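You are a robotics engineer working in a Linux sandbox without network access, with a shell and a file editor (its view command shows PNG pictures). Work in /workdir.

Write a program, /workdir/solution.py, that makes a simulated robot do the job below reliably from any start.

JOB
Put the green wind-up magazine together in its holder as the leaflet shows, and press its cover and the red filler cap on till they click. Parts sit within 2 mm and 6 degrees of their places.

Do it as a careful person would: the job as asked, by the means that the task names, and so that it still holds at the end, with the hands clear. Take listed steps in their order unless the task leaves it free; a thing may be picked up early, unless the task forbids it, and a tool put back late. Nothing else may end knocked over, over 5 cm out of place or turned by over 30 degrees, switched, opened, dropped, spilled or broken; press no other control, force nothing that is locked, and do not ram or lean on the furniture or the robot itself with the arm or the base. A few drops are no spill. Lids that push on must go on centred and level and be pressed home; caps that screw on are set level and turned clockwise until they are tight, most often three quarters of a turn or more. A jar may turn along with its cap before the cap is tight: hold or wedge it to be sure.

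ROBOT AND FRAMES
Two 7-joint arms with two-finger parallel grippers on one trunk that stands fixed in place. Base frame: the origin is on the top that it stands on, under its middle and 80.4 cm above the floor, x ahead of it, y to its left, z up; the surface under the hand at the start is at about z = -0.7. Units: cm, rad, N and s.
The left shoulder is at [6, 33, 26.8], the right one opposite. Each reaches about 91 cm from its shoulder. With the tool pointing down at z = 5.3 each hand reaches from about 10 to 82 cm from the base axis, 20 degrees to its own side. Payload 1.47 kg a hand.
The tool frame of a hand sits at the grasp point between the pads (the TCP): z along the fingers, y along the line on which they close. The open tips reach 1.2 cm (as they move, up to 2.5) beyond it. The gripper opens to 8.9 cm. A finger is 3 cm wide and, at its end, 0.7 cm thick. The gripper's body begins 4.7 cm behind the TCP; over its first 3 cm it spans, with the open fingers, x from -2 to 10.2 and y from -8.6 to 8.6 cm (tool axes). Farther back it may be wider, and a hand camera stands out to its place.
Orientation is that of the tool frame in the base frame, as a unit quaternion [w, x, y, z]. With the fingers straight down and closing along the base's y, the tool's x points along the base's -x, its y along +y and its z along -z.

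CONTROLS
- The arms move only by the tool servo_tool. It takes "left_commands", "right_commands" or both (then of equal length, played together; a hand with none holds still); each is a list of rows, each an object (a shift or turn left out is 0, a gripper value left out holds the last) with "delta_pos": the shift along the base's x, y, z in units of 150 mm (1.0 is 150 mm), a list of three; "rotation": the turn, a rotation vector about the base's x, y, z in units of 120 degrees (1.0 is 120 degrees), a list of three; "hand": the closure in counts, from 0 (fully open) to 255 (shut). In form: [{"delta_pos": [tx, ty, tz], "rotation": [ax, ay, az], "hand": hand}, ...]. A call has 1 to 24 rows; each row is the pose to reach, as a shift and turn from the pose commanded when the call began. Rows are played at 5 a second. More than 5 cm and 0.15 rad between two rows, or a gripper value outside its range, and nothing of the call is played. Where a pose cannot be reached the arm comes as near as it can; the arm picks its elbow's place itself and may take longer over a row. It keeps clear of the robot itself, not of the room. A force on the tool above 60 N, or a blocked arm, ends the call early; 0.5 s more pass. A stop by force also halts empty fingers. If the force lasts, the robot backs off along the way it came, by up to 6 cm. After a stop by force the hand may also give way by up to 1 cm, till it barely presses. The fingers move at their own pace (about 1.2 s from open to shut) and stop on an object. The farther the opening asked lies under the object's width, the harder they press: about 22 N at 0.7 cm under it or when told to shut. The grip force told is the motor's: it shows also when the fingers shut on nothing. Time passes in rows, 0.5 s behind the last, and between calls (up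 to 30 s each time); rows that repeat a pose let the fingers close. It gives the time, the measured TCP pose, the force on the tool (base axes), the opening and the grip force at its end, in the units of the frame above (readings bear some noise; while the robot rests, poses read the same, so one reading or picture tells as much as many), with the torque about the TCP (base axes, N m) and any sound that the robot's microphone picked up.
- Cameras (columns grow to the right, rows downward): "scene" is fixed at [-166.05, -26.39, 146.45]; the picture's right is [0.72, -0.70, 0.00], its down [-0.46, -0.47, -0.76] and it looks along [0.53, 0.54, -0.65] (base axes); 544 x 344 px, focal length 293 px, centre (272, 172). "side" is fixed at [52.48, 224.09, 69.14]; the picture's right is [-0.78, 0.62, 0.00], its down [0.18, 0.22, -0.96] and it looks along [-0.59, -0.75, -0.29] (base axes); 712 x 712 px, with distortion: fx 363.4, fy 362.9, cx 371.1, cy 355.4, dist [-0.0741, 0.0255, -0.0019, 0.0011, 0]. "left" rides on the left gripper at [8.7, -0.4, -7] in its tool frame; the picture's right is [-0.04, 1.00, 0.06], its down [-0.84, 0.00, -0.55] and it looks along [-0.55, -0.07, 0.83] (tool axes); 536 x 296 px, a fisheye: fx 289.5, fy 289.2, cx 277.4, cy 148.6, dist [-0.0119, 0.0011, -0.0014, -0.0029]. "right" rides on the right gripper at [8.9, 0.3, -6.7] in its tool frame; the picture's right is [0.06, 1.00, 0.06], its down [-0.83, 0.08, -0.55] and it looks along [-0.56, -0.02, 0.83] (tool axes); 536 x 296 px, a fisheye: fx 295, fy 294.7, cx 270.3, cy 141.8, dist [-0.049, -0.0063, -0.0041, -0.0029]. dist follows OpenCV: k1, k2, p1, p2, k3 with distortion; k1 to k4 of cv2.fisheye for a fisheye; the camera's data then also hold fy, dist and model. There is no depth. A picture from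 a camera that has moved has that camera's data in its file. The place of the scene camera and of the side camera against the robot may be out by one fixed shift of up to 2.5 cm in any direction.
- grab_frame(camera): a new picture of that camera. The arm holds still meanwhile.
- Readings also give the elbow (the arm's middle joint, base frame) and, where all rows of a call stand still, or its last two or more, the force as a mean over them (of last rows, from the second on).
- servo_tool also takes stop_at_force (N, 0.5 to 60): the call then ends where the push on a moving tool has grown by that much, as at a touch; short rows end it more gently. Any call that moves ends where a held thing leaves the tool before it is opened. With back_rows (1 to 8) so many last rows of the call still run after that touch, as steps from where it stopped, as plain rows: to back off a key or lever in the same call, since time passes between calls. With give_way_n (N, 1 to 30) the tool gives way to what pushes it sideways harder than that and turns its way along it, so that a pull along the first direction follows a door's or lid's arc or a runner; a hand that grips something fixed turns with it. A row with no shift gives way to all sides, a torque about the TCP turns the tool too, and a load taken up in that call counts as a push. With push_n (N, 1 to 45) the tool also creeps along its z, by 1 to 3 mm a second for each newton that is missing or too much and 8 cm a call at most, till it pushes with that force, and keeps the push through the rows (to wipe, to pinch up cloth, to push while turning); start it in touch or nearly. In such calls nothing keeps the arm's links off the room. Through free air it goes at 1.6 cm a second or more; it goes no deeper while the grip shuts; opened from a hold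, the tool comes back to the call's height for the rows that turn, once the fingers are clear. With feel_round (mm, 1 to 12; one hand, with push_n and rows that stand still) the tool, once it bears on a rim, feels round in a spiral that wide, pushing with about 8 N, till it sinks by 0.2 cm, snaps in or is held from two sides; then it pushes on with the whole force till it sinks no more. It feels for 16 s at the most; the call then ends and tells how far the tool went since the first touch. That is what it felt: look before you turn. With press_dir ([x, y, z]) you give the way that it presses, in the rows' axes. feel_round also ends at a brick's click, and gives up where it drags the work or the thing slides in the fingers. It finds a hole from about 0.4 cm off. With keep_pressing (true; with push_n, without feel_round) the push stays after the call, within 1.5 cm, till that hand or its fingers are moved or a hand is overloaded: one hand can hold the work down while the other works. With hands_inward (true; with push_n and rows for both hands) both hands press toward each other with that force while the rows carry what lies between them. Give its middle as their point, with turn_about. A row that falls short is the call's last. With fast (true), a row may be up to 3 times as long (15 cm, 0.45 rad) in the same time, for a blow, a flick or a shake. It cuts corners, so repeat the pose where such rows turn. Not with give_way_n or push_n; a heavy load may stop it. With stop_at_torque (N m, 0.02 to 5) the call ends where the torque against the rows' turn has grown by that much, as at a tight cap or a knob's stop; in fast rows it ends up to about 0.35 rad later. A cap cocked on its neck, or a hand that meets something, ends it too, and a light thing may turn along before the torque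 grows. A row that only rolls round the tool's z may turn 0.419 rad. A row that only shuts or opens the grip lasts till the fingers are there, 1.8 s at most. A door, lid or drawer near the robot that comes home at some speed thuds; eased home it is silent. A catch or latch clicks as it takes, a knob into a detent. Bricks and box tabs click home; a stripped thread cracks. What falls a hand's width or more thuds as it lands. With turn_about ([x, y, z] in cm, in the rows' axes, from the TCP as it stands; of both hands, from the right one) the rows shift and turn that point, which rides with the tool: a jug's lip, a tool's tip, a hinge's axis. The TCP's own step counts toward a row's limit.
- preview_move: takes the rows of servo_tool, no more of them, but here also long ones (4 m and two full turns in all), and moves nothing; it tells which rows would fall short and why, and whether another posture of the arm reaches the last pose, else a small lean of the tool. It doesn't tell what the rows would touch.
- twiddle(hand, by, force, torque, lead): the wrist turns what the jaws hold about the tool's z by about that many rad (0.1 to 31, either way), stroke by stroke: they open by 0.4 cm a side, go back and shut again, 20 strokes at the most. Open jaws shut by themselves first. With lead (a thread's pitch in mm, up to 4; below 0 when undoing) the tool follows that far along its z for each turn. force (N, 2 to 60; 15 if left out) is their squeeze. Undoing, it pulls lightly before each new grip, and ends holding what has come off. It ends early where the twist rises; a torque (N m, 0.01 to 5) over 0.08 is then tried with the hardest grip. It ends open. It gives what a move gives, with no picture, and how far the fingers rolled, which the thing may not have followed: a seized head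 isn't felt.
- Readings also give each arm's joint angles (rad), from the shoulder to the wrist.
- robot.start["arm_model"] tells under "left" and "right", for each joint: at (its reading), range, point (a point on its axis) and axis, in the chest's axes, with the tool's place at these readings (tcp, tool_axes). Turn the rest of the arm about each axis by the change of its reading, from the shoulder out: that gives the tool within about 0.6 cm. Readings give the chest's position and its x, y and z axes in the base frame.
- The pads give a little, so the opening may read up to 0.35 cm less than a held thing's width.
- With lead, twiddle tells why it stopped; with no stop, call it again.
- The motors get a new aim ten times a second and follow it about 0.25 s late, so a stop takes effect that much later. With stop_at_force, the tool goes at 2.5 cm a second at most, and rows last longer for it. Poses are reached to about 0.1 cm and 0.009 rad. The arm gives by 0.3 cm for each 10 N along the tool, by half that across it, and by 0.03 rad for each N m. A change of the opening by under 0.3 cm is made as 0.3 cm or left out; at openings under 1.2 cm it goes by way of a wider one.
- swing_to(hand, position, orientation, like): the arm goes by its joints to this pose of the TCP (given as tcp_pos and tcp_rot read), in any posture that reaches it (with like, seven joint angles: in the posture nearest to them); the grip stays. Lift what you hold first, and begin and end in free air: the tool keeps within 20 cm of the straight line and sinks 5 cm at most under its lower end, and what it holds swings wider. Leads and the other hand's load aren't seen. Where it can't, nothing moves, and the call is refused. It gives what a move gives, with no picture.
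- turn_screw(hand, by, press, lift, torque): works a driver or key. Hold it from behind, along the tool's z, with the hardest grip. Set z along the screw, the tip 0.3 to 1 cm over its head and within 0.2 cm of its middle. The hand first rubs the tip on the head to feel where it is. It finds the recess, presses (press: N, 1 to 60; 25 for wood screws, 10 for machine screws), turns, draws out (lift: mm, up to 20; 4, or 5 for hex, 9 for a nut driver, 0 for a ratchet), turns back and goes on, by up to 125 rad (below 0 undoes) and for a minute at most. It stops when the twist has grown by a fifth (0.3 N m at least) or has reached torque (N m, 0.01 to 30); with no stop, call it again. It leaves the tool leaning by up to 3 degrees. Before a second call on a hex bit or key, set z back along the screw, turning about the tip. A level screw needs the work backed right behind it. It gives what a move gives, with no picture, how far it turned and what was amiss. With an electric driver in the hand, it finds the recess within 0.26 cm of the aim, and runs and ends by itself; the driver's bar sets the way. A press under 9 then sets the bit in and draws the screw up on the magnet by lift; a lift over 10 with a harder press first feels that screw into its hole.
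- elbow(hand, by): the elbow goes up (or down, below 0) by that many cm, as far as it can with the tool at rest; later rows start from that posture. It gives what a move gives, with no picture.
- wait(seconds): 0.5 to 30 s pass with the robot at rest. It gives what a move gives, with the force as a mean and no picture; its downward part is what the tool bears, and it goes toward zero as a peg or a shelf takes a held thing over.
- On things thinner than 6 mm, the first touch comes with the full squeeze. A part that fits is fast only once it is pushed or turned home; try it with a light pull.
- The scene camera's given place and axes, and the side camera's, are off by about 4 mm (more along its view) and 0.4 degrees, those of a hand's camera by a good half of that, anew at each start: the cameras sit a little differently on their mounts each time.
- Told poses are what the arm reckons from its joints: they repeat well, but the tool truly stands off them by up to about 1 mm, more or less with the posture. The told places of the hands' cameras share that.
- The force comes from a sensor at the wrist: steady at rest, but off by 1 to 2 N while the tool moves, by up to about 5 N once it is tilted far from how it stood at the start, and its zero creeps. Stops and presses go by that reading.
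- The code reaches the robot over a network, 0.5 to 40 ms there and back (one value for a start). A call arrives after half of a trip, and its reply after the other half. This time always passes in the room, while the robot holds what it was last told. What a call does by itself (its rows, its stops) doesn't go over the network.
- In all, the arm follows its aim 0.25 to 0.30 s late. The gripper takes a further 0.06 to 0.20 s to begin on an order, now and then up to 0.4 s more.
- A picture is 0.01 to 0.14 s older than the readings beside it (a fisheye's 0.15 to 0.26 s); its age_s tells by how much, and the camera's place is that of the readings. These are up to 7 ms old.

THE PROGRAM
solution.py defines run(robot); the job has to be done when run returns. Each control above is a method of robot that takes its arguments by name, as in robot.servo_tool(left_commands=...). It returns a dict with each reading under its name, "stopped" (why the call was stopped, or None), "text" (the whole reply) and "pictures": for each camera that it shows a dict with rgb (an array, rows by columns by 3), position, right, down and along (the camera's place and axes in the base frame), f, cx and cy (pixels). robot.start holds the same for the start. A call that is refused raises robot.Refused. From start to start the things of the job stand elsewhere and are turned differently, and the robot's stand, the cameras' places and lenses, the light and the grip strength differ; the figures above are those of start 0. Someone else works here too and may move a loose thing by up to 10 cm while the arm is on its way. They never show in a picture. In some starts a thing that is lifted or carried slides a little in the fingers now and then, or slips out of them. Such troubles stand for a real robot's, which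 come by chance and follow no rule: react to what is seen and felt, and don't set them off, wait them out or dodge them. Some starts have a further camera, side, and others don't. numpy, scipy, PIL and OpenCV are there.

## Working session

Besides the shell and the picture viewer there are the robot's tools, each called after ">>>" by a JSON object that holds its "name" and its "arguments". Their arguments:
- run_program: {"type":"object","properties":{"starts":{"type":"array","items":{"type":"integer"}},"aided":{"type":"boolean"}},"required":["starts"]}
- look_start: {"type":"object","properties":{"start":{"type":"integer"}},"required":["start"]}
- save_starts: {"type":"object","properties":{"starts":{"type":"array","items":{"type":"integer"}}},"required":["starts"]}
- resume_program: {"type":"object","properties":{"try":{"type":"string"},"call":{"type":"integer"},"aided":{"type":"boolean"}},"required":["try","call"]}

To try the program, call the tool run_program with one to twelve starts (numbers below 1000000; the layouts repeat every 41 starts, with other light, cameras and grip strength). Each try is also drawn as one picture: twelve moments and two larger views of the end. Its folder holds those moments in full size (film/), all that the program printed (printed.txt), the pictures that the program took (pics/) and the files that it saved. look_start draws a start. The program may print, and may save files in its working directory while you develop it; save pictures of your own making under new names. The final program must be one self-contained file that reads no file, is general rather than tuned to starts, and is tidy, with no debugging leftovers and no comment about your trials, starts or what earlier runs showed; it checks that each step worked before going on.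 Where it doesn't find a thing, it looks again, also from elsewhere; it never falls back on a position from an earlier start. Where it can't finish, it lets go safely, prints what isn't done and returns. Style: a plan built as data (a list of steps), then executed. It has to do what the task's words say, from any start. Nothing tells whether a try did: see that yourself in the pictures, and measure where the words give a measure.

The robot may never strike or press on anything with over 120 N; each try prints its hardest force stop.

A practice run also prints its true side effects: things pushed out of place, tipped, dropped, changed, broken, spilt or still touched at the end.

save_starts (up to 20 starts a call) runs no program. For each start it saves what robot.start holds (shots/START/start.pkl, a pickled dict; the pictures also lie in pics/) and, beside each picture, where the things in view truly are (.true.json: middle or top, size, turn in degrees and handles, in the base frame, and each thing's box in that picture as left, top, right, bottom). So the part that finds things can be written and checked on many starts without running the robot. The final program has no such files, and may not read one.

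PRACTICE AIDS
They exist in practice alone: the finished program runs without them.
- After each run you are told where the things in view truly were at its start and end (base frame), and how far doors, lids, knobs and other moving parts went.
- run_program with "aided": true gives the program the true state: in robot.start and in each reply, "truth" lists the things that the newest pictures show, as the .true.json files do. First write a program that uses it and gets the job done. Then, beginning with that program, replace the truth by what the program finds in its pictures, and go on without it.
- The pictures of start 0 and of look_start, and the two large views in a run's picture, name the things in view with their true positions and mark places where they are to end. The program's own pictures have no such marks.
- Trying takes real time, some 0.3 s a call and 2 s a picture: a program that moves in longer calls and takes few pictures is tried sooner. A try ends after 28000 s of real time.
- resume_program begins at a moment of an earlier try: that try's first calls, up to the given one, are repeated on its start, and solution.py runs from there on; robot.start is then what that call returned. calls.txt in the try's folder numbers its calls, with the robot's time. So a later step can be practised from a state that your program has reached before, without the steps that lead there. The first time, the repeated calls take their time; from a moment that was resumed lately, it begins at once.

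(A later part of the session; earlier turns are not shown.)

View /workdir/dev/c.png

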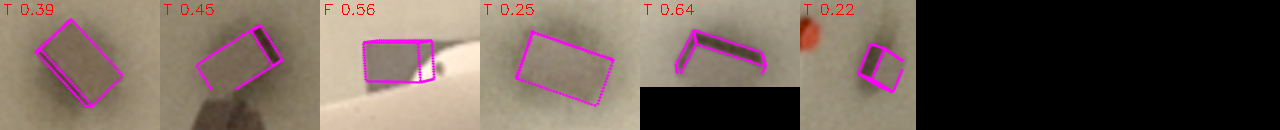

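```bash
cd /workdir && wc -l src/*.py
```

```text
   80 src/a_head.py
   73 src/b_solids.py
  111 src/c_shapes.py
  144 src/d_fit.py
  197 src/e_arm.py
  106 src/f_space.py
  190 src/g_find.py
  270 src/h_bench.py
  410 src/i_job.py
 1581 total
```

```bash
cd /workdir && cat src/a_head.py src/b_solids.py src/c_shapes.py src/d_fit.py
```

```text
"""Assembles the green wind-up magazine in its holder.

The hand cameras survey the bench, are calibrated on the holder, and measure
every part by fitting its edges. Lengths are in cm, angles in rad, forces in N.
"""
from dataclasses import dataclass
from functools import lru_cache
from itertools import chain, islice, product

import cv2
import numpy as np
from scipy import ndimage
from scipy.spatial.transform import Rotation

UP = np.array([0.0, 0.0, 1.0])
FULL_OPENING = 8.88


class Trouble(Exception):
    """A step did not work."""


def turn(vector):
    """The matrix of a rotation vector."""
    return cv2.Rodrigues(np.asarray(vector, float))[0]


def turn_between(start, end):
    return Rotation.from_matrix(end @ start.T).as_rotvec()


def wrap(angle):
    return (angle + np.pi) % (2 * np.pi) - np.pi


def unit(vectors):
    return vectors / (np.linalg.norm(vectors, axis=-1, keepdims=True) + 1e-12)


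def tool_axes(heading, pitch=0.0):
    """Fingers down, the camera's side toward `heading` and raised by `pitch`."""
    return turn([0, 0, heading]) @ turn([0, -pitch, 0]) @ np.diag([1.0, -1.0, -1.0])


def tip_reach(opening):
    """How far the finger tips stand beyond the TCP; they swing on 5.5 cm links."""
    return np.sqrt(5.5 ** 2 - (opening / 2 - 0.89) ** 2) - 3.0


@dataclass
class Pose:
    position: np.ndarray
    axes: np.ndarray

    def shifted(self, shift):
        return Pose(self.position + shift, self.axes)

    def at_height(self, z):
        return Pose(np.r_[self.position[:2], z], self.axes)

    def turned(self, angle):
        """Turned about the vertical through its origin."""
        return Pose(self.position, turn(angle * UP) @ self.axes)

    def world(self, points):
        return points @ self.axes.T + self.position

    def local(self, points):
        return (points - self.position) @ self.axes

    def carry(self, inner):
        """The pose that `inner`, given in this frame, has outside it."""
        return Pose(self.world(inner.position), self.axes @ inner.axes)

    def inverse(self):
        return Pose(self.local(np.zeros(3)), self.axes.T)

    def apart(self, other):
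        """The distance to another pose, with a radian counted as 10 cm."""
        return np.linalg.norm(self.position - other.position) + 7 * np.linalg.norm(self.axes - other.axes)
# ---------------------------------------------------------------- solids

class Box:
    def __init__(self, x, y, z):
        self.low, self.high = np.sort([x, y, z]).T.astype(float)

    def edges(self, eye, spacing):
        """Points on the edges that face the eye, their directions and, on the outline, the way out."""
        bounds = np.array([self.low, self.high])
        facing = np.array([eye < self.low, eye > self.high])
        found = []
        for axis, i, j in product(range(3), (0, 1), (0, 1)):
            a, b = (axis + 1) % 3, (axis + 2) % 3
            length = self.high[axis] - self.low[axis]
            if length < 0.3 or not (facing[i, a] or facing[j, b]):
                continue
            count = max(2, int(length / spacing))
            rows = np.zeros((count, 3, 3))
            rows[:, 0, axis] = self.low[axis] + length * (np.arange(count) + 0.7) / (count + 0.4)
            rows[:, 0, a], rows[:, 0, b] = bounds[i, a], bounds[j, b]
            rows[:, 1, axis] = 1
            if facing[i, a] != facing[j, b]:
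                rows[:, 2, a], rows[:, 2, b] = 2 * i - 1, 2 * j - 1
            found.append(rows)
        return np.concatenate(found) if found else np.zeros((0, 3, 3))

    def hides(self, points, eye, grow=-0.015):
        """Which points' lines of sight pass through the solid."""
        way = eye - points + 1e-9
        first, second = (self.low - grow - points) / way, (self.high + grow - points) / way
        enter, leave = np.minimum(first, second).max(-1), np.maximum(first, second).min(-1)
        return (enter < leave) & (leave > 0) & (enter < 1)


class Cylinder:
    """Stands upright; with no height it is a circle, such as the mouth of a hole."""

    def __init__(self, radius, z, at=(0, 0)):
        self.radius, self.at = radius, np.array(at, float)
        self.low, self.high = np.r_[self.at - radius, z[0]], np.r_[self.at + radius, z[1]]

    def edges(self, eye, spacing):
        count = max(12, int(2 * np.pi * self.radius / spacing))
        angles = 2 * np.pi * np.arange(count) / count
        out = np.c_[np.cos(angles), np.sin(angles), np.zeros(count)]
        along = np.c_[-out[:, 1], out[:, 0], np.zeros(count)]
        toward = eye[:2] - self.at
        near = out[:, :2] @ toward > self.radius
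        rim = np.r_[self.at, 0] + self.radius * out
        found = [np.stack([rim + self.high[2] * UP, along, out * ~near[:, None]], 1)]
        height = self.high[2] - self.low[2]
        if height > 0 and near.any():
            found.append(np.stack([rim + self.low[2] * UP, along, out], 1)[near])
            count = int(height / spacing)
            levels = self.low[2] + height * (np.arange(count) + 0.7) / (count + 0.4)
            for side in (-1, 1):
                angle = np.arctan2(*toward[::-1]) + side * np.arccos(self.radius / np.hypot(*toward))
                rows = np.zeros((count, 3, 3))
                rows[:, 2, :2] = np.cos(angle), np.sin(angle)
                rows[:, 0] = np.c_[self.at + self.radius * rows[:, 2, :2], levels]
                rows[:, 1] = UP
                found.append(rows)
        return np.concatenate(found)

    def hides(self, points, eye, grow=-0.015):
        if self.high[2] - self.low[2] + 2 * grow <= 0:
            return np.zeros(len(points), bool)
        way = eye - points + 1e-9
        ends = np.array([self.low[2] - grow, self.high[2] + grow])
        enter, leave = np.sort((ends - points[:, 2:]) / way[:, 2:]).clip(0, 1).T
        flat, start = way[:, :2], points[:, :2] - self.at
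        nearest = np.clip(-(start * flat).sum(1) / (flat * flat).sum(1), enter, leave)
        return (enter < leave) & (np.hypot(*(start + nearest[:, None] * flat).T) < self.radius + grow)
# ---------------------------------------------------------------- the kit

ROUND = 24


@dataclass(eq=False)
class Shape:
    """Solids at the kit's nominal size; the first is the one that is gripped."""
    name: str
    solids: list
    tint: tuple = None     # weights of the log colours that set it off from its ground
    spacing: float = 0.15  # of the points on its edges
    colour: tuple = None   # ranges of log red/green, green/blue and brightness, less those of the bench
    turns: int = ROUND     # in how many evenly spaced turns about the vertical it is the same

    @property
    def top(self):
        return self.solids[0].high[2]


def gear(hub, disc):
    return [Cylinder(hub, (0.57, 1.875)), Cylinder(disc, (0, 0.57)), Cylinder(0.295, (1.875, 1.875))]


CORNERS = list(product((-1, 1), (-1, 1)))
PINS = [(-7.119, 0), (-3.483, 0), (-0.761, -1.144), (1.341, 0)]
FILLER_HOLE = (5.19, -0.19)
FLOOR, BED, RIM, PIN_TOP = 0.25, 0.33, 1.06, 2.08  # heights in the shell; the parts stand at BED

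HOLDER = Shape("holder", [
    Box((-10.68, 10.68), (-4.513, 4.513), (-0.89, 0)),
    *[Box((3.5 * i, 6.45 * i), (2.97 * j, 4.015 * j), (0, 0.55)) for i, j in CORNERS],
    *[Box((8.54 * i, 9.58 * i), (1.58 * j, 2.76 * j), (0, 0.3)) for i, j in CORNERS],
    *[Cylinder(0.336, (0, 0.175), (9.808 * i, 3.733 * j)) for i, j in CORNERS]], (1, -0.3, -0.7), 0.35)
SHELL = Shape("shell", [
    Box((-8.47, 8.47), (-2.89, 2.89), (0, FLOOR)),
    *[Box((-8.47, 8.47), (2.65 * j, 2.89 * j), (0, RIM)) for j in (-1, 1)],
    *[Box((-8.47, -8.23), (1.35 * j, 2.89 * j), (0, RIM)) for j in (-1, 1)],
    Box((8.23, 8.47), (-2.89, 1.06), (0, RIM)), Box((8.0, 8.14), (-2.4, 0.6), (0, 1.28)),
    Box((-6.8, 2.2), (2.46, 2.6), (0, 1.28)), Box((-6.8, 7.6), (-2.6, -2.46), (0, 1.28)),
    Box((3.42, 7.6), (0.9, 1.1), (0, 0.88)), Box((3.42, 7.6), (2.4, 2.6), (0, 0.88)),
    Box((3.9, 7.1), (0.3, 0.5), (0, 0.88)), Box((3.9, 7.1), (-2.22, -2.03), (0, 0.88)),
    Box((3.33, 3.53), (-1.65, -0.05), (0, 0.88)), Box((7.43, 7.65), (-1.65, -0.05), (0, 0.88)),
    *[Cylinder(0.2, (PIN_TOP, PIN_TOP), pin) for pin in PINS]], (-1.6, 1.6, 0), 0.3)
GREY = (-0.15, 0.15), (-0.25, 0.3)
DRUM = Shape("spring drum", gear(1.648, 1.92), colour=(*GREY, (-0.5, 0.8)))
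WHEEL = Shape("winding wheel", gear(0.85, 1.72), colour=(*GREY, (-2.0, -0.5)))
IDLER = Shape("idler gear", gear(0.71, 1.02), (-0.7, 0, 0.7), colour=((-0.9, -0.1), (-1.2, -0.25), (-1.2, 0.3)))
FEED = Shape("feed gear", gear(1.0, 1.33), colour=(*GREY, (-0.4, 0.8)))
TUBE = Shape("orange feed tube", [Box((-2.93, 2.26), (-0.6, 0.6), (0.15, 1.875)),
                                  Box((2.2, 2.92), (-0.555, 0.555), (0.15, 1.36))],
             (0.7, 0, -0.7), colour=((0.2, 1.1), (0.35, 2.5), (-0.9, 0.5)), turns=1)
BALLAST = Shape("ballast weight", [Box((-1.9, 1.9), (-1.085, 1.085), (0.15, 1.875))],
                colour=(*GREY, (-0.9, 0.8)), turns=2)
COVER = Shape("green magazine cover", [Box((-8.47, 8.47), (-2.88, 2.88), (0, 1.6)), Cylinder(0.824, (1.6, 1.6), FILLER_HOLE)],
              (-0.3, 1.5, -1.2), 0.25, colour=((-0.4, 0.0), (0.15, 1.0), (-1.0, 0.1)), turns=1)
CAP = Shape("red filler cap", [Cylinder(0.905, (0.6, 1.6)), Cylinder(1.134, (0.36, 0.6))],
            (0.7, -0.7, 0), colour=((0.45, 2.0), (-0.3, 0.9), (-1.3, 0.2)))

X, Y, Z, YAW, SCALE, STRETCH, ROLL, NOD = range(8)


class Thing:
    """A shape at a place. SCALE is the size of its ground plan and STRETCH that of its height."""

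    def __init__(self, shape, position, yaw=0.0, size=(1.0, 1.0)):
        self.shape, self.state = shape, np.r_[position, yaw, size, 0.0, 0.0]

    @property
    def position(self):
        return self.state[:3].copy()

    @property
    def size(self):
        return self.state[[SCALE, STRETCH]]

    @property
    def pose(self):
        return Pose(self.position, turn(self.state[YAW] * UP) @ turn([self.state[ROLL], self.state[NOD], 0]))

    def moved_to(self, pose):
        moved = Thing(self.shape, pose.position, turn_between(np.eye(3), pose.axes)[2], self.size)
        moved.state[ROLL:] = turn_between(np.eye(3), moved.pose.axes.T @ pose.axes)[:2]
        return moved

    def world(self, points):
        return self.pose.world(points * self.size[[0, 0, 1]])

    def local(self, points):
        return self.pose.local(points) / self.size[[0, 0, 1]]

    def edges(self, eye, spacing=None):
        eye = self.local(eye)
        return np.concatenate([solid.edges(eye, spacing or self.shape.spacing) for solid in self.shape.solids])

    def hides(self, points, eye, grow=-0.015):
        points, eye = self.local(points), self.local(eye)
        return np.any([solid.hides(points, eye, grow) for solid in self.shape.solids], axis=0)

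    def covers(self, point, grow=0.2):
        """Whether the point lies within its ground plan."""
        return self.hides(point[None] - 10 * UP, point + 10 * UP, grow)[0]

    def spheres(self):
        """Its upper edges, as spheres of no radius."""
        points = self.world(self.edges(self.position + 500 * UP, 0.7)[:, 0])
        return np.c_[points, np.zeros(len(points))]

    def free(self, doubt, *indices):
        """Unknowns for `fit`."""
        return [(self.state, index, doubt) for index in indices]
# ---------------------------------------------------------------- measuring

def sample(image, pixels, interpolation=cv2.INTER_LINEAR):
    count = pixels.size // 2
    grid = np.resize(pixels.astype(np.float32), (count // 256 + 1, 256, 2))
    found = cv2.remap(image, grid, None, interpolation, borderMode=cv2.BORDER_REPLICATE)
    return found.reshape(-1, *image.shape[2:])[:count].reshape(pixels.shape[:-1] + image.shape[2:])


def edge_field(image, valid=...):
    """The direction across the edge at each pixel, as a doubled angle; about 1 long where the edge is clear."""
    slopes = cv2.Scharr(image, -1, 1, 0) + 1j * cv2.Scharr(image, -1, 0, 1)
    energy = (np.abs(slopes) ** 2).sum(2)
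    field = (slopes ** 2).sum(2) / (energy + 8 * np.median(energy[valid]) + 0.1)
    return np.dstack([field.real, field.imag]).astype(np.float32)


def across_field(along):
    """What `edge_field` reads on edges that run in these directions."""
    x, y = unit(along).T
    return np.c_[y * y - x * x, -2 * x * y]


class View:
    """A picture of a hand camera, with the pose of the hand that took it."""

    def __init__(self, picture, tool, opening, mount_error):
        self.picture, self.tool, self.opening, self.mount_error = picture, tool, opening, mount_error
        self.camera = Pose(np.array(picture["position"], float),
                           np.array([picture["right"], picture["down"], picture["along"]], float).T)
        colours = np.asarray(picture["rgb"], np.float32)
        self.image = cv2.GaussianBlur(colours / colours.mean(), (0, 0), 0.6)
        self.field = edge_field(self.image)

    @property
    def eye(self):
        return self.camera.world(self.mount_error[:3])

    def project(self, points):
        lens = self.picture
        ray = (points - self.eye) @ (self.camera.axes @ turn(self.mount_error[3:]))
        off_axis = np.hypot(ray[..., 0], ray[..., 1]) + 1e-9
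        angle = np.minimum(np.arctan2(off_axis, ray[..., 2]), 1.3)
        spread = angle * np.polyval([*lens["dist"][3::-1], 1], angle ** 2) / off_axis
        return ray[..., :2] * spread[..., None] * (lens["f"], lens["fy"]) + (lens["cx"], lens["cy"])

    def sees(self, points):
        """Which points are in the picture and not behind the fingers."""
        pixels = self.project(points)
        seen = np.all((pixels > 4) & (pixels < np.array(self.image.shape[1::-1]) - 5), axis=1)
        seen &= unit(points - self.eye) @ self.camera.axes[:, 2] > 0.55
        points, eye = self.tool.local(points), self.tool.local(self.eye)
        half, end = self.opening / 2, tip_reach(self.opening)
        for side in (-1, 1):
            seen &= ~Box((-1.5, 1.5), (side * half, side * (half + 1.1)), (end - 5, end)).hides(points, eye, 0.2)
        return seen & ~Box((-1.5, 1.5), (-9, 9), (-15, end - 4.5)).hides(points, eye, 0.2)

    def visible_edges(self, thing, around):
        edges = thing.edges(self.eye)
        points = thing.world(edges[:, 0])
        seen = self.sees(points) & ~thing.hides(points, self.eye)
        for other in around:
            if other is not thing:
                seen &= ~other.hides(points, self.eye, -0.015 if other.shape in (HOLDER, SHELL) else 0.1)
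        return edges[seen]

    def match(self, thing, edges, reach, tinted):
        """Searches across each edge; gives the pixels found, the directions searched and weights."""
        pixels, ahead, outside = self.project(thing.world(edges[:, :1] + edges * [[0], [0.01], [0.01]])).swapaxes(0, 1)
        along = unit(ahead - pixels)
        across = along[:, ::-1] * (1, -1)
        across *= np.where(((outside - pixels) * across).sum(1) < 0, -1, 1)[:, None]
        steps = np.arange(-reach - 1.5, reach + 1.6, 0.5)
        lines = pixels[:, None] + steps[:, None] * across[:, None]
        colours = np.mean([sample(self.image, lines + side * along[:, None], cv2.INTER_CUBIC)
                           for side in (-1.2, 0, 1.2)], axis=0)
        if tinted:
            tint = ndimage.gaussian_filter1d(np.log(colours.clip(0) + 0.03) @ thing.shape.tint, 1.5, axis=1)
            slope = (tint[:, :-2] - tint[:, 2:]).clip(0)
        else:
            level = np.linalg.norm(colours.mean(1), axis=1, keepdims=True) + 0.1
            slope = np.linalg.norm(colours[:, 2:] - colours[:, :-2], axis=2) / level
        steps, triples = steps[2:-2], np.array([slope[:, :-2], slope[:, 1:-1], slope[:, 2:]])
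        peaks = triples[1] * (triples.argmax(0) == 1) * np.exp(-(steps / reach) ** 2)
        best = peaks.argmax(1)
        before, peak, after = triples[:, np.arange(len(best)), best]
        offset = steps[best] + (0.25 * (after - before) / (2 * peak - before - after + 1e-9)).clip(-0.25, 0.25)
        return pixels + offset[:, None] * across, across, peaks.any(1) * peak ** 2 / (peak ** 2 + 0.05 ** 2)


def fit(views, things, unknowns, reaches, around=(), tinted=False):
    """Adjusts the unknowns (array, index, doubt) till the things' edges lie on those in the pictures.

    `reaches` are the search widths of the rounds in pixels. Gives the share of the edges that agree.
    """
    def values():
        return np.array([array[index] for array, index, _ in unknowns])

    def misses():
        return np.concatenate([((view.project(thing.world(points)) - pixels) * across).sum(1)
                               for view, thing, points, pixels, across, _ in matches])

    first, trust = values(), np.array([doubt for _, _, doubt in unknowns]) ** -2.0
    for reach in reaches:
        matches = []
        for view, thing in product(views, things):
            edges = view.visible_edges(thing, {*things, *around})
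            edges = edges[edges[:, 2].any(1)] if tinted else edges
            if len(edges):
                matches.append((view, thing, edges[:, 0], *view.match(thing, edges, reach, tinted)))
        if not matches:
            return 0.0
        strength, miss, slopes = np.concatenate([match[-1] for match in matches]), misses(), []
        for array, index, _ in unknowns:
            array[index] += 1e-5
            slopes.append((misses() - miss) / 1e-5)
            array[index] -= 1e-5
        slopes, step = np.array(slopes), np.zeros(len(unknowns))
        for _ in range(8):
            weighted = slopes * strength / (1 + ((miss + step @ slopes) / (0.3 * reach)) ** 2) ** 2
            step = -np.linalg.solve(weighted @ slopes.T + np.diag(trust), weighted @ miss + (values() - first) * trust)
        for (array, index, _), change in zip(unknowns, step):
            array[index] += change
    return float(np.mean(strength * (np.abs(miss + step @ slopes) < 0.7)))


def support(views, thing, around):
    """How well the pictures' edges run along the thing's: up to 1, and about 0 where it is not."""
    votes = [np.zeros(5)]
    for view in views:
        edges = view.visible_edges(thing, around)
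        if len(edges):
            pixels, ahead = (view.project(thing.world(edges[:, 0] + step * edges[:, 1])) for step in (0, 0.01))
            votes.append((sample(view.field, pixels) * across_field(ahead - pixels)).sum(1))
    return float(np.concatenate(votes).mean())


def measure(views, part, around, reaches=(12, 8, 5, 3, 2, 1.5)):
    """Refines the place of a part that lies level at about the height it is given."""
    unknowns = part.free(1, X, Y) + part.free(0.03, Z) + part.free(0.2, YAW) * (part.shape.turns < ROUND)
    if part.shape.tint and len(reaches) > 3:
        fit(views, [part], unknowns, reaches[:-2], around, tinted=True)
        reaches = reaches[-3:]
    fit(views, [part], unknowns, reaches, around)
```

```bash
cd /workdir && cat src/e_arm.py src/f_space.py
```

```text
# ---------------------------------------------------------------- arms

WRIST_LENGTH = 24.7


def beads(start, end, radius, count):
    """Spheres (x, y, z, radius) in a row."""
    return np.c_[np.linspace(start, end, count), np.full(count, radius)]


def gap_between(first, second):
    apart = np.linalg.norm(first[:, None, :3] - second[None, :, :3], axis=2)
    return (apart - first[:, None, 3] - second[None, :, 3]).min()


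MAST = np.vstack([beads([0, 0, 1], [0, 0, 6], 5.0, 3), beads([-8, 0, 10], [4.0, 0, 10], 3.4, 6),
                  beads([-2, 0, 12], [-15, 0, 70], 2.4, 20), beads([-12, -4, 79], [-12, 4, 79], 6.5, 3)])


def hand_spheres(pose, opening):
    """The gripper above its finger tips, with its camera and the box opposite."""
    rows = [beads([8.9, 0, -7.6], [9.6, 0, -8.6], 2.3, 2), beads([8, 0, -10], [4, 0, -13], 1.6, 3)]
    for side in (-1, 1):
        finger, end = side * opening / 2, tip_reach(opening)
        rows += [beads([0, side * 1.8, -8.5], [0, side * 1.0, -14], 3.8, 3),
                 beads([-4.6, side, -9.5], [-4.6, side, -13], 2.2, 2),
                 beads([0, finger + side * 0.4, end - 4], [0, finger + side * 2.6, end - 7.5], 1.8, 3)]
    spheres = np.vstack(rows)
    spheres[:, :3] = pose.world(spheres[:, :3])
    return spheres


class Arm:
    """One arm: its kinematics and its plain moves. `readings` is shared with the other arm."""

    def __init__(self, robot, side, readings):
        self.robot, self.side, self.readings = robot, side, readings
        self.model = {key: np.array(value, float) for key, value in robot.start["arm_model"][side].items()}
        self.chest = np.array(readings["chest position"], float)
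        self.shoulder = self.model["point"][0] + self.chest
        self.aim, self.parking = self.pose, self.joints
        picture = robot.start["pictures"][side]
        self.lens = self.pose.local(np.array(picture["position"]))
        self.sight = np.array(picture["along"]) @ self.pose.axes
        self.mount_error = np.zeros(6)
        self.clicks, self.barred = 0, []

    @property
    def pose(self):
        axes = Rotation.from_quat(np.roll(self.readings[self.side + "_tcp_rot"], -1)).as_matrix()
        return Pose(np.array(self.readings[self.side + "_tcp_pos"], float), axes)

    @property
    def joints(self):
        return np.array(self.readings[self.side + "_joint angles"], float)

    @property
    def opening(self):
        return self.readings[self.side + "_opening"]

    def chain(self, joints):
        """The joints' points and axes, and the tool's pose."""
        spin, shift, points, axes = np.eye(3), self.chest, [], []
        for point, axis, angle in zip(self.model["point"], self.model["axis"], joints - self.model["at"]):
            points.append(spin @ point + shift)
            axes.append(spin @ axis)
            spin = spin @ turn(axis * angle)
            shift = points[-1] - spin @ point
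        tool = Pose(spin @ self.model["tcp"] + shift, spin @ self.model["tool_axes"].T)
        return np.array(points), np.array(axes), tool

    def polar(self, pose):
        """The wrist's radius and bearing about the shoulder; the tool's height, twist and pitch."""
        wrist = pose.world(-WRIST_LENGTH * UP) - self.shoulder
        bearing = np.arctan2(wrist[1], wrist[0])
        heading = np.arctan2(pose.axes[0, 1], -pose.axes[1, 1])
        return np.array([np.hypot(*wrist[:2]), bearing, pose.position[2], wrap(heading - bearing),
                         np.arctan2(pose.axes[2, 0], -pose.axes[2, 2])])

    def from_polar(self, radius, bearing, height, twist, pitch):
        axes = tool_axes(bearing + twist, pitch)
        wrist = self.shoulder + radius * np.array([np.cos(bearing), np.sin(bearing), 0])
        return Pose(wrist + WRIST_LENGTH * axes[:, 2], axes).at_height(height)

    def posture(self, pose):
        """The joint angles that reach the pose with the elbow up, or None."""
        if not 19 < np.linalg.norm(pose.world(-WRIST_LENGTH * UP) - self.shoulder) < 71.5:
            return None
        if any(pose.apart(barred) < 2 for barred in self.barred):
            return None
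        _, bearing, _, twist, _ = self.polar(pose)
        first, last = np.sign(self.model["axis"][[0, 6], 2])
        joints = np.array([first * bearing, -0.1, 0, 2.1, 0, 1.14, last * twist])
        ease = np.array([1, 1, 0.1, 1, 1, 1, 1])
        for _ in range(30):
            points, axes, tool = self.chain(joints)
            miss = np.r_[(pose.position - tool.position) / 30, turn_between(tool.axes, pose.axes)]
            if np.abs(miss).max() < 2e-3:
                low, high = self.model["range"].T
                return joints if np.all((joints > low + 0.06) & (joints < high - 0.06)) else None
            slope = np.c_[np.cross(axes, tool.position - points) / 30, axes].T
            step = ease * (slope.T @ np.linalg.solve(slope * ease @ slope.T + 1e-3 * np.eye(6), miss))
            joints = joints + step / max(1, np.abs(step).max() / 0.4)
        return None

    def pedestal(self):
        foot = np.r_[self.shoulder[:2], 0]
        return np.vstack([beads(foot - UP, foot, 6.3, 1), beads(foot + 3 * UP, foot + 15 * UP, 5.0, 5),
                          beads(foot + 19 * UP, foot, 6.0, 1), beads(self.shoulder, foot, 10.0, 1)])

    def links(self, joints):
        """Spheres round the upper arm, and round the forearm and wrist."""
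        points, axes, tool = self.chain(joints)
        bend = points[4] + axes[4] * ((points[3] - points[4]) @ axes[4])
        upper = np.vstack([beads(points[1], points[2], 7.0, 6)[1:], beads(points[3], bend, 7.5, 2)])
        lower = np.vstack([beads(bend, points[4], 5.5, 7), beads(points[4] - 3 * axes[5], points[4] + 3 * axes[5], 5.5, 2),
                           beads(tool.world(-WRIST_LENGTH * UP), tool.world(-17 * UP), 4.6, 3)])
        return upper, lower

    def body(self, joints):
        return np.vstack([*self.links(joints), hand_spheres(self.chain(joints)[2], FULL_OPENING)])

    def looking_at(self, target, distance, heading, slant):
        """The pose in which the camera aims at the target, `slant` off the vertical."""
        axes = tool_axes(heading, np.arctan2(-self.sight[0], self.sight[2]) - slant)
        return Pose(target - axes @ (self.lens + distance * self.sight), axes)

    def _note(self, reply, aim):
        """Takes in a reply; True if the move went all the way."""
        self.readings.update(reply)
        self.clicks += any(sound in str(reply.get("heard")) for sound in ("snap", "click"))
        fell_short = "out of reach" in reply["text"]
        if fell_short and aim:
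            self.barred.append(aim)
        whole = not (reply["stopped"] or fell_short)
        self.aim = aim if whole and aim else self.pose
        return whole

    def _rows(self, pose, stride, rests, opening=None):
        shift, spin = pose.position - self.aim.position, turn_between(self.aim.axes, pose.axes)
        count = int(max(np.linalg.norm(shift) / stride, np.linalg.norm(spin) / 0.13)) + 1
        count = min(count, 24 - rests)
        grip = {} if opening is None else {"hand": float(np.clip(255 * (1 - opening / FULL_OPENING), 0, 255))}
        shares = [step / count for step in range(1, count + 1)] + [1.0] * rests
        return {self.side + "_commands": [{"delta_pos": (shift * share / 15).tolist(),
                                           "rotation": (spin * share / np.radians(120)).tolist(), **grip}
                                          for share in shares]}

    def can_slide(self, pose):
        return "fall short" not in self.robot.preview_move(**self._rows(pose, 4.0, 0))["text"]

    def slide(self, pose, stride=3.0, rests=1, opening=None, **options):
        """Moves in a straight line."""
        reply = self.robot.servo_tool(**self._rows(pose, stride, rests, opening), **options)
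        return self._note(reply, None if "push_n" in options else pose)

    def lower(self, goal, beyond, slack=0.3):
        """Goes down through the goal till it touches, twice if it stops short; gives the height left over the goal."""
        for _ in range(2):
            self.slide(goal.shifted(-beyond * UP), 0.15, stop_at_force=3.5)
            if self.pose.position[2] < goal.position[2] + slack:
                break
        return self.pose.position[2] - goal.position[2]

    def rise(self, height, stride=2.0):
        """Goes straight up, if the TCP is under that height."""
        if self.aim.position[2] < height - 0.1:
            self.slide(self.aim.at_height(height), stride)

    def set_opening(self, opening):
        if abs(opening - self.opening) > 0.1:
            self.slide(self.aim, opening=opening, rests=2)

    def swing(self, pose, joints, halvings=3):
        """Moves by the joints; short stretches on which that is refused are made in a straight line."""
        orientation = np.roll(Rotation.from_matrix(pose.axes).as_quat(), 1)
        try:
            return self._note(self.robot.swing_to(hand=self.side, position=pose.position.tolist(),
                                                  orientation=orientation.tolist(), like=joints.tolist()), pose)
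        except self.robot.Refused:
            if pose.apart(self.aim) < 14:
                arrived = self.can_slide(pose) and self.slide(pose, stop_at_force=10)
            else:
                middle = (self.joints + joints) / 2
                arrived = halvings > 0 and all(self.swing(*stop, halvings - 1)
                                               for stop in ((self.chain(middle)[2], middle), (pose, joints)))
        if not arrived:
            self.barred.append(pose)
        return arrived

    def rest(self):
        self._note(self.robot.wait(seconds=0.5), self.aim)

    def look(self):
        self.rest()
        picture = self.robot.grab_frame(camera=self.side)["pictures"][self.side]
        return View(picture, self.pose, self.opening, self.mount_error)
# ---------------------------------------------------------------- free space

COMPASS = np.array([[np.cos(angle), np.sin(angle)] for angle in np.radians(np.arange(0, 360, 5))])
GRID_CORNER, GRID_SHAPE = np.array([-40, -100, 0]), (140, 220, 46)
TALLEST = 30
AMPLE = 2.5


def tip_spheres(pose, opening):
    half, end = opening / 2 + 0.4, tip_reach(opening) - 0.4
    spheres = np.vstack([beads([-1.1, side * half, end - up], [1.1, side * half, end - up], 0.45 + 0.1 * up, 4)
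                         for side in (-1, 1) for up in (0, 0.8, 2)])
    spheres[:, :3] = pose.world(spheres[:, :3])
    return spheres


class Space:
    """Where the arms may go: inside a convex fence, above what stands on the bench and clear of the robot."""

    def __init__(self, arms):
        self.arms, self.fence = arms, np.zeros(len(COMPASS))
        self.posts = np.vstack([MAST, *map(Arm.pedestal, arms)])
        for arm in arms:
            self.allow(np.vstack([arm.body(arm.joints), MAST, [*arm.shoulder, 13]]))
        self.set_relief(np.full(GRID_SHAPE[:2], TALLEST), 0.0)

    def other(self, arm):
        return self.arms[arm is self.arms[0]]

    def allow(self, spheres):
        self.fence = np.maximum(self.fence, (spheres[:, :2] @ COMPASS.T + spheres[:, 3:]).max(0))

    def set_relief(self, heights, bench):
        self.heights, self.corner = heights, GRID_CORNER + bench * UP
        solid = np.arange(GRID_SHAPE[2]) <= heights[..., None]
        self.distance = ndimage.distance_transform_edt(~solid) - (ndimage.distance_transform_edt(solid) - 1).clip(0)

    def above_relief(self, spheres):
        """The gap to the relief. As that overstates things, gaps under 1 cm only shrink toward 0."""
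        cells = (spheres[:, :3] - self.corner).T
        gap = (ndimage.map_coordinates(self.distance, cells, order=1, mode="nearest") - spheres[:, 3]).min()
        return gap if gap > 1 else 2 / (3 - gap)

    def room(self, arm, postures, opening, load=None):
        """About the least gap that the arm leaves in these postures while the other arm is parked.

        With `load` (points in the tool's frame), these and the finger tips must clear the relief too.
        """
        other, pedestal, least = self.other(arm), arm.pedestal(), np.inf
        fixed = np.vstack([MAST, other.pedestal(), other.body(other.parking)])
        for joints in postures:
            tool = arm.chain(joints)[2]
            upper, lower = arm.links(joints)
            hand, tips = hand_spheres(tool, opening), tip_spheres(tool, opening)
            outer, whole = np.vstack([lower[4:], hand]), np.vstack([upper, lower, hand])
            if load is not None:
                tips = np.vstack([tips, np.c_[tool.world(load), np.zeros(len(load))]])
                outer = np.vstack([outer, tips])
            inside = (self.fence - whole[:, :2] @ COMPASS.T - whole[:, 3:]).min()
            # Less the margins that the robot keeps from itself.
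            spare = min(gap_between(whole, fixed) - 2, gap_between(hand, pedestal) - 2,
                        gap_between(lower[4:], pedestal) + 0.5, gap_between(tips, self.posts) - 0.6)
            least = min(least, AMPLE + 2 * inside, self.above_relief(outer), 1.2 + min(spare, 2 * spare))
        return least

    def sight_gap(self, arm, pose, target):
        """By how much the camera's line of sight to the target passes the robot's posts."""
        return gap_between(beads(pose.world(arm.lens), target + UP, 0, 16), self.posts)

    def room_at(self, arm, poses, opening, load=None):
        postures = []
        for pose in poses:
            postures.append(arm.posture(pose))
            if postures[-1] is None:
                return -np.inf
        return self.room(arm, postures, opening, load)

    def route(self, arm, goal, load):
        """The lowest way to the goal that leaves ample room, else the roomiest: its room and its stops."""
        start, end = arm.polar(arm.aim), arm.polar(goal)
        wanted = min(self.room(arm, [arm.joints], arm.opening, load), self.room_at(arm, [goal], arm.opening, load))
        wanted = min(AMPLE, wanted - 0.12 * abs(wanted) - 0.02)
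        best = -np.inf, []
        for height, bulge in product(np.arange(min(start[2], end[2]), 60, 5), (0, 7, -7, 15, -15)):
            hops = int(max(np.max(np.abs(end - start) / (9, 1.0, np.inf, 7, 0.35)), abs(bulge) / 4)) + 1
            shares = np.linspace(0, 1, hops + 1)
            path = start + shares[:, None] * (end - start)
            path[:, 0] += bulge * np.sin(np.pi * shares)
            path[:, 2] = path[:, 2].clip(height)
            poses = [arm.aim.at_height(height)][:int(height > start[2] + 0.2)]
            poses += [arm.from_polar(*place) for place in path[1:-1]]
            poses += [goal.at_height(height)][:int(height > end[2] + 0.2)] + [goal]
            postures = [arm.posture(pose) for pose in poses]
            if any(joints is None for joints in postures):
                continue
            room = np.inf
            for before, after in zip([arm.joints, *postures], postures):
                count = int(np.max(np.abs(after - before) * (12, 10, 6, 8, 4, 5, 2.5))) + 2
                room = min(room, self.room(arm, np.linspace(before, after, count)[1:], arm.opening, load))
                if room < best[0]:
                    break
            if room > best[0] + 0.03:
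                best = room, list(zip(poses, postures))
            if best[0] >= wanted:
                break
        return best
```

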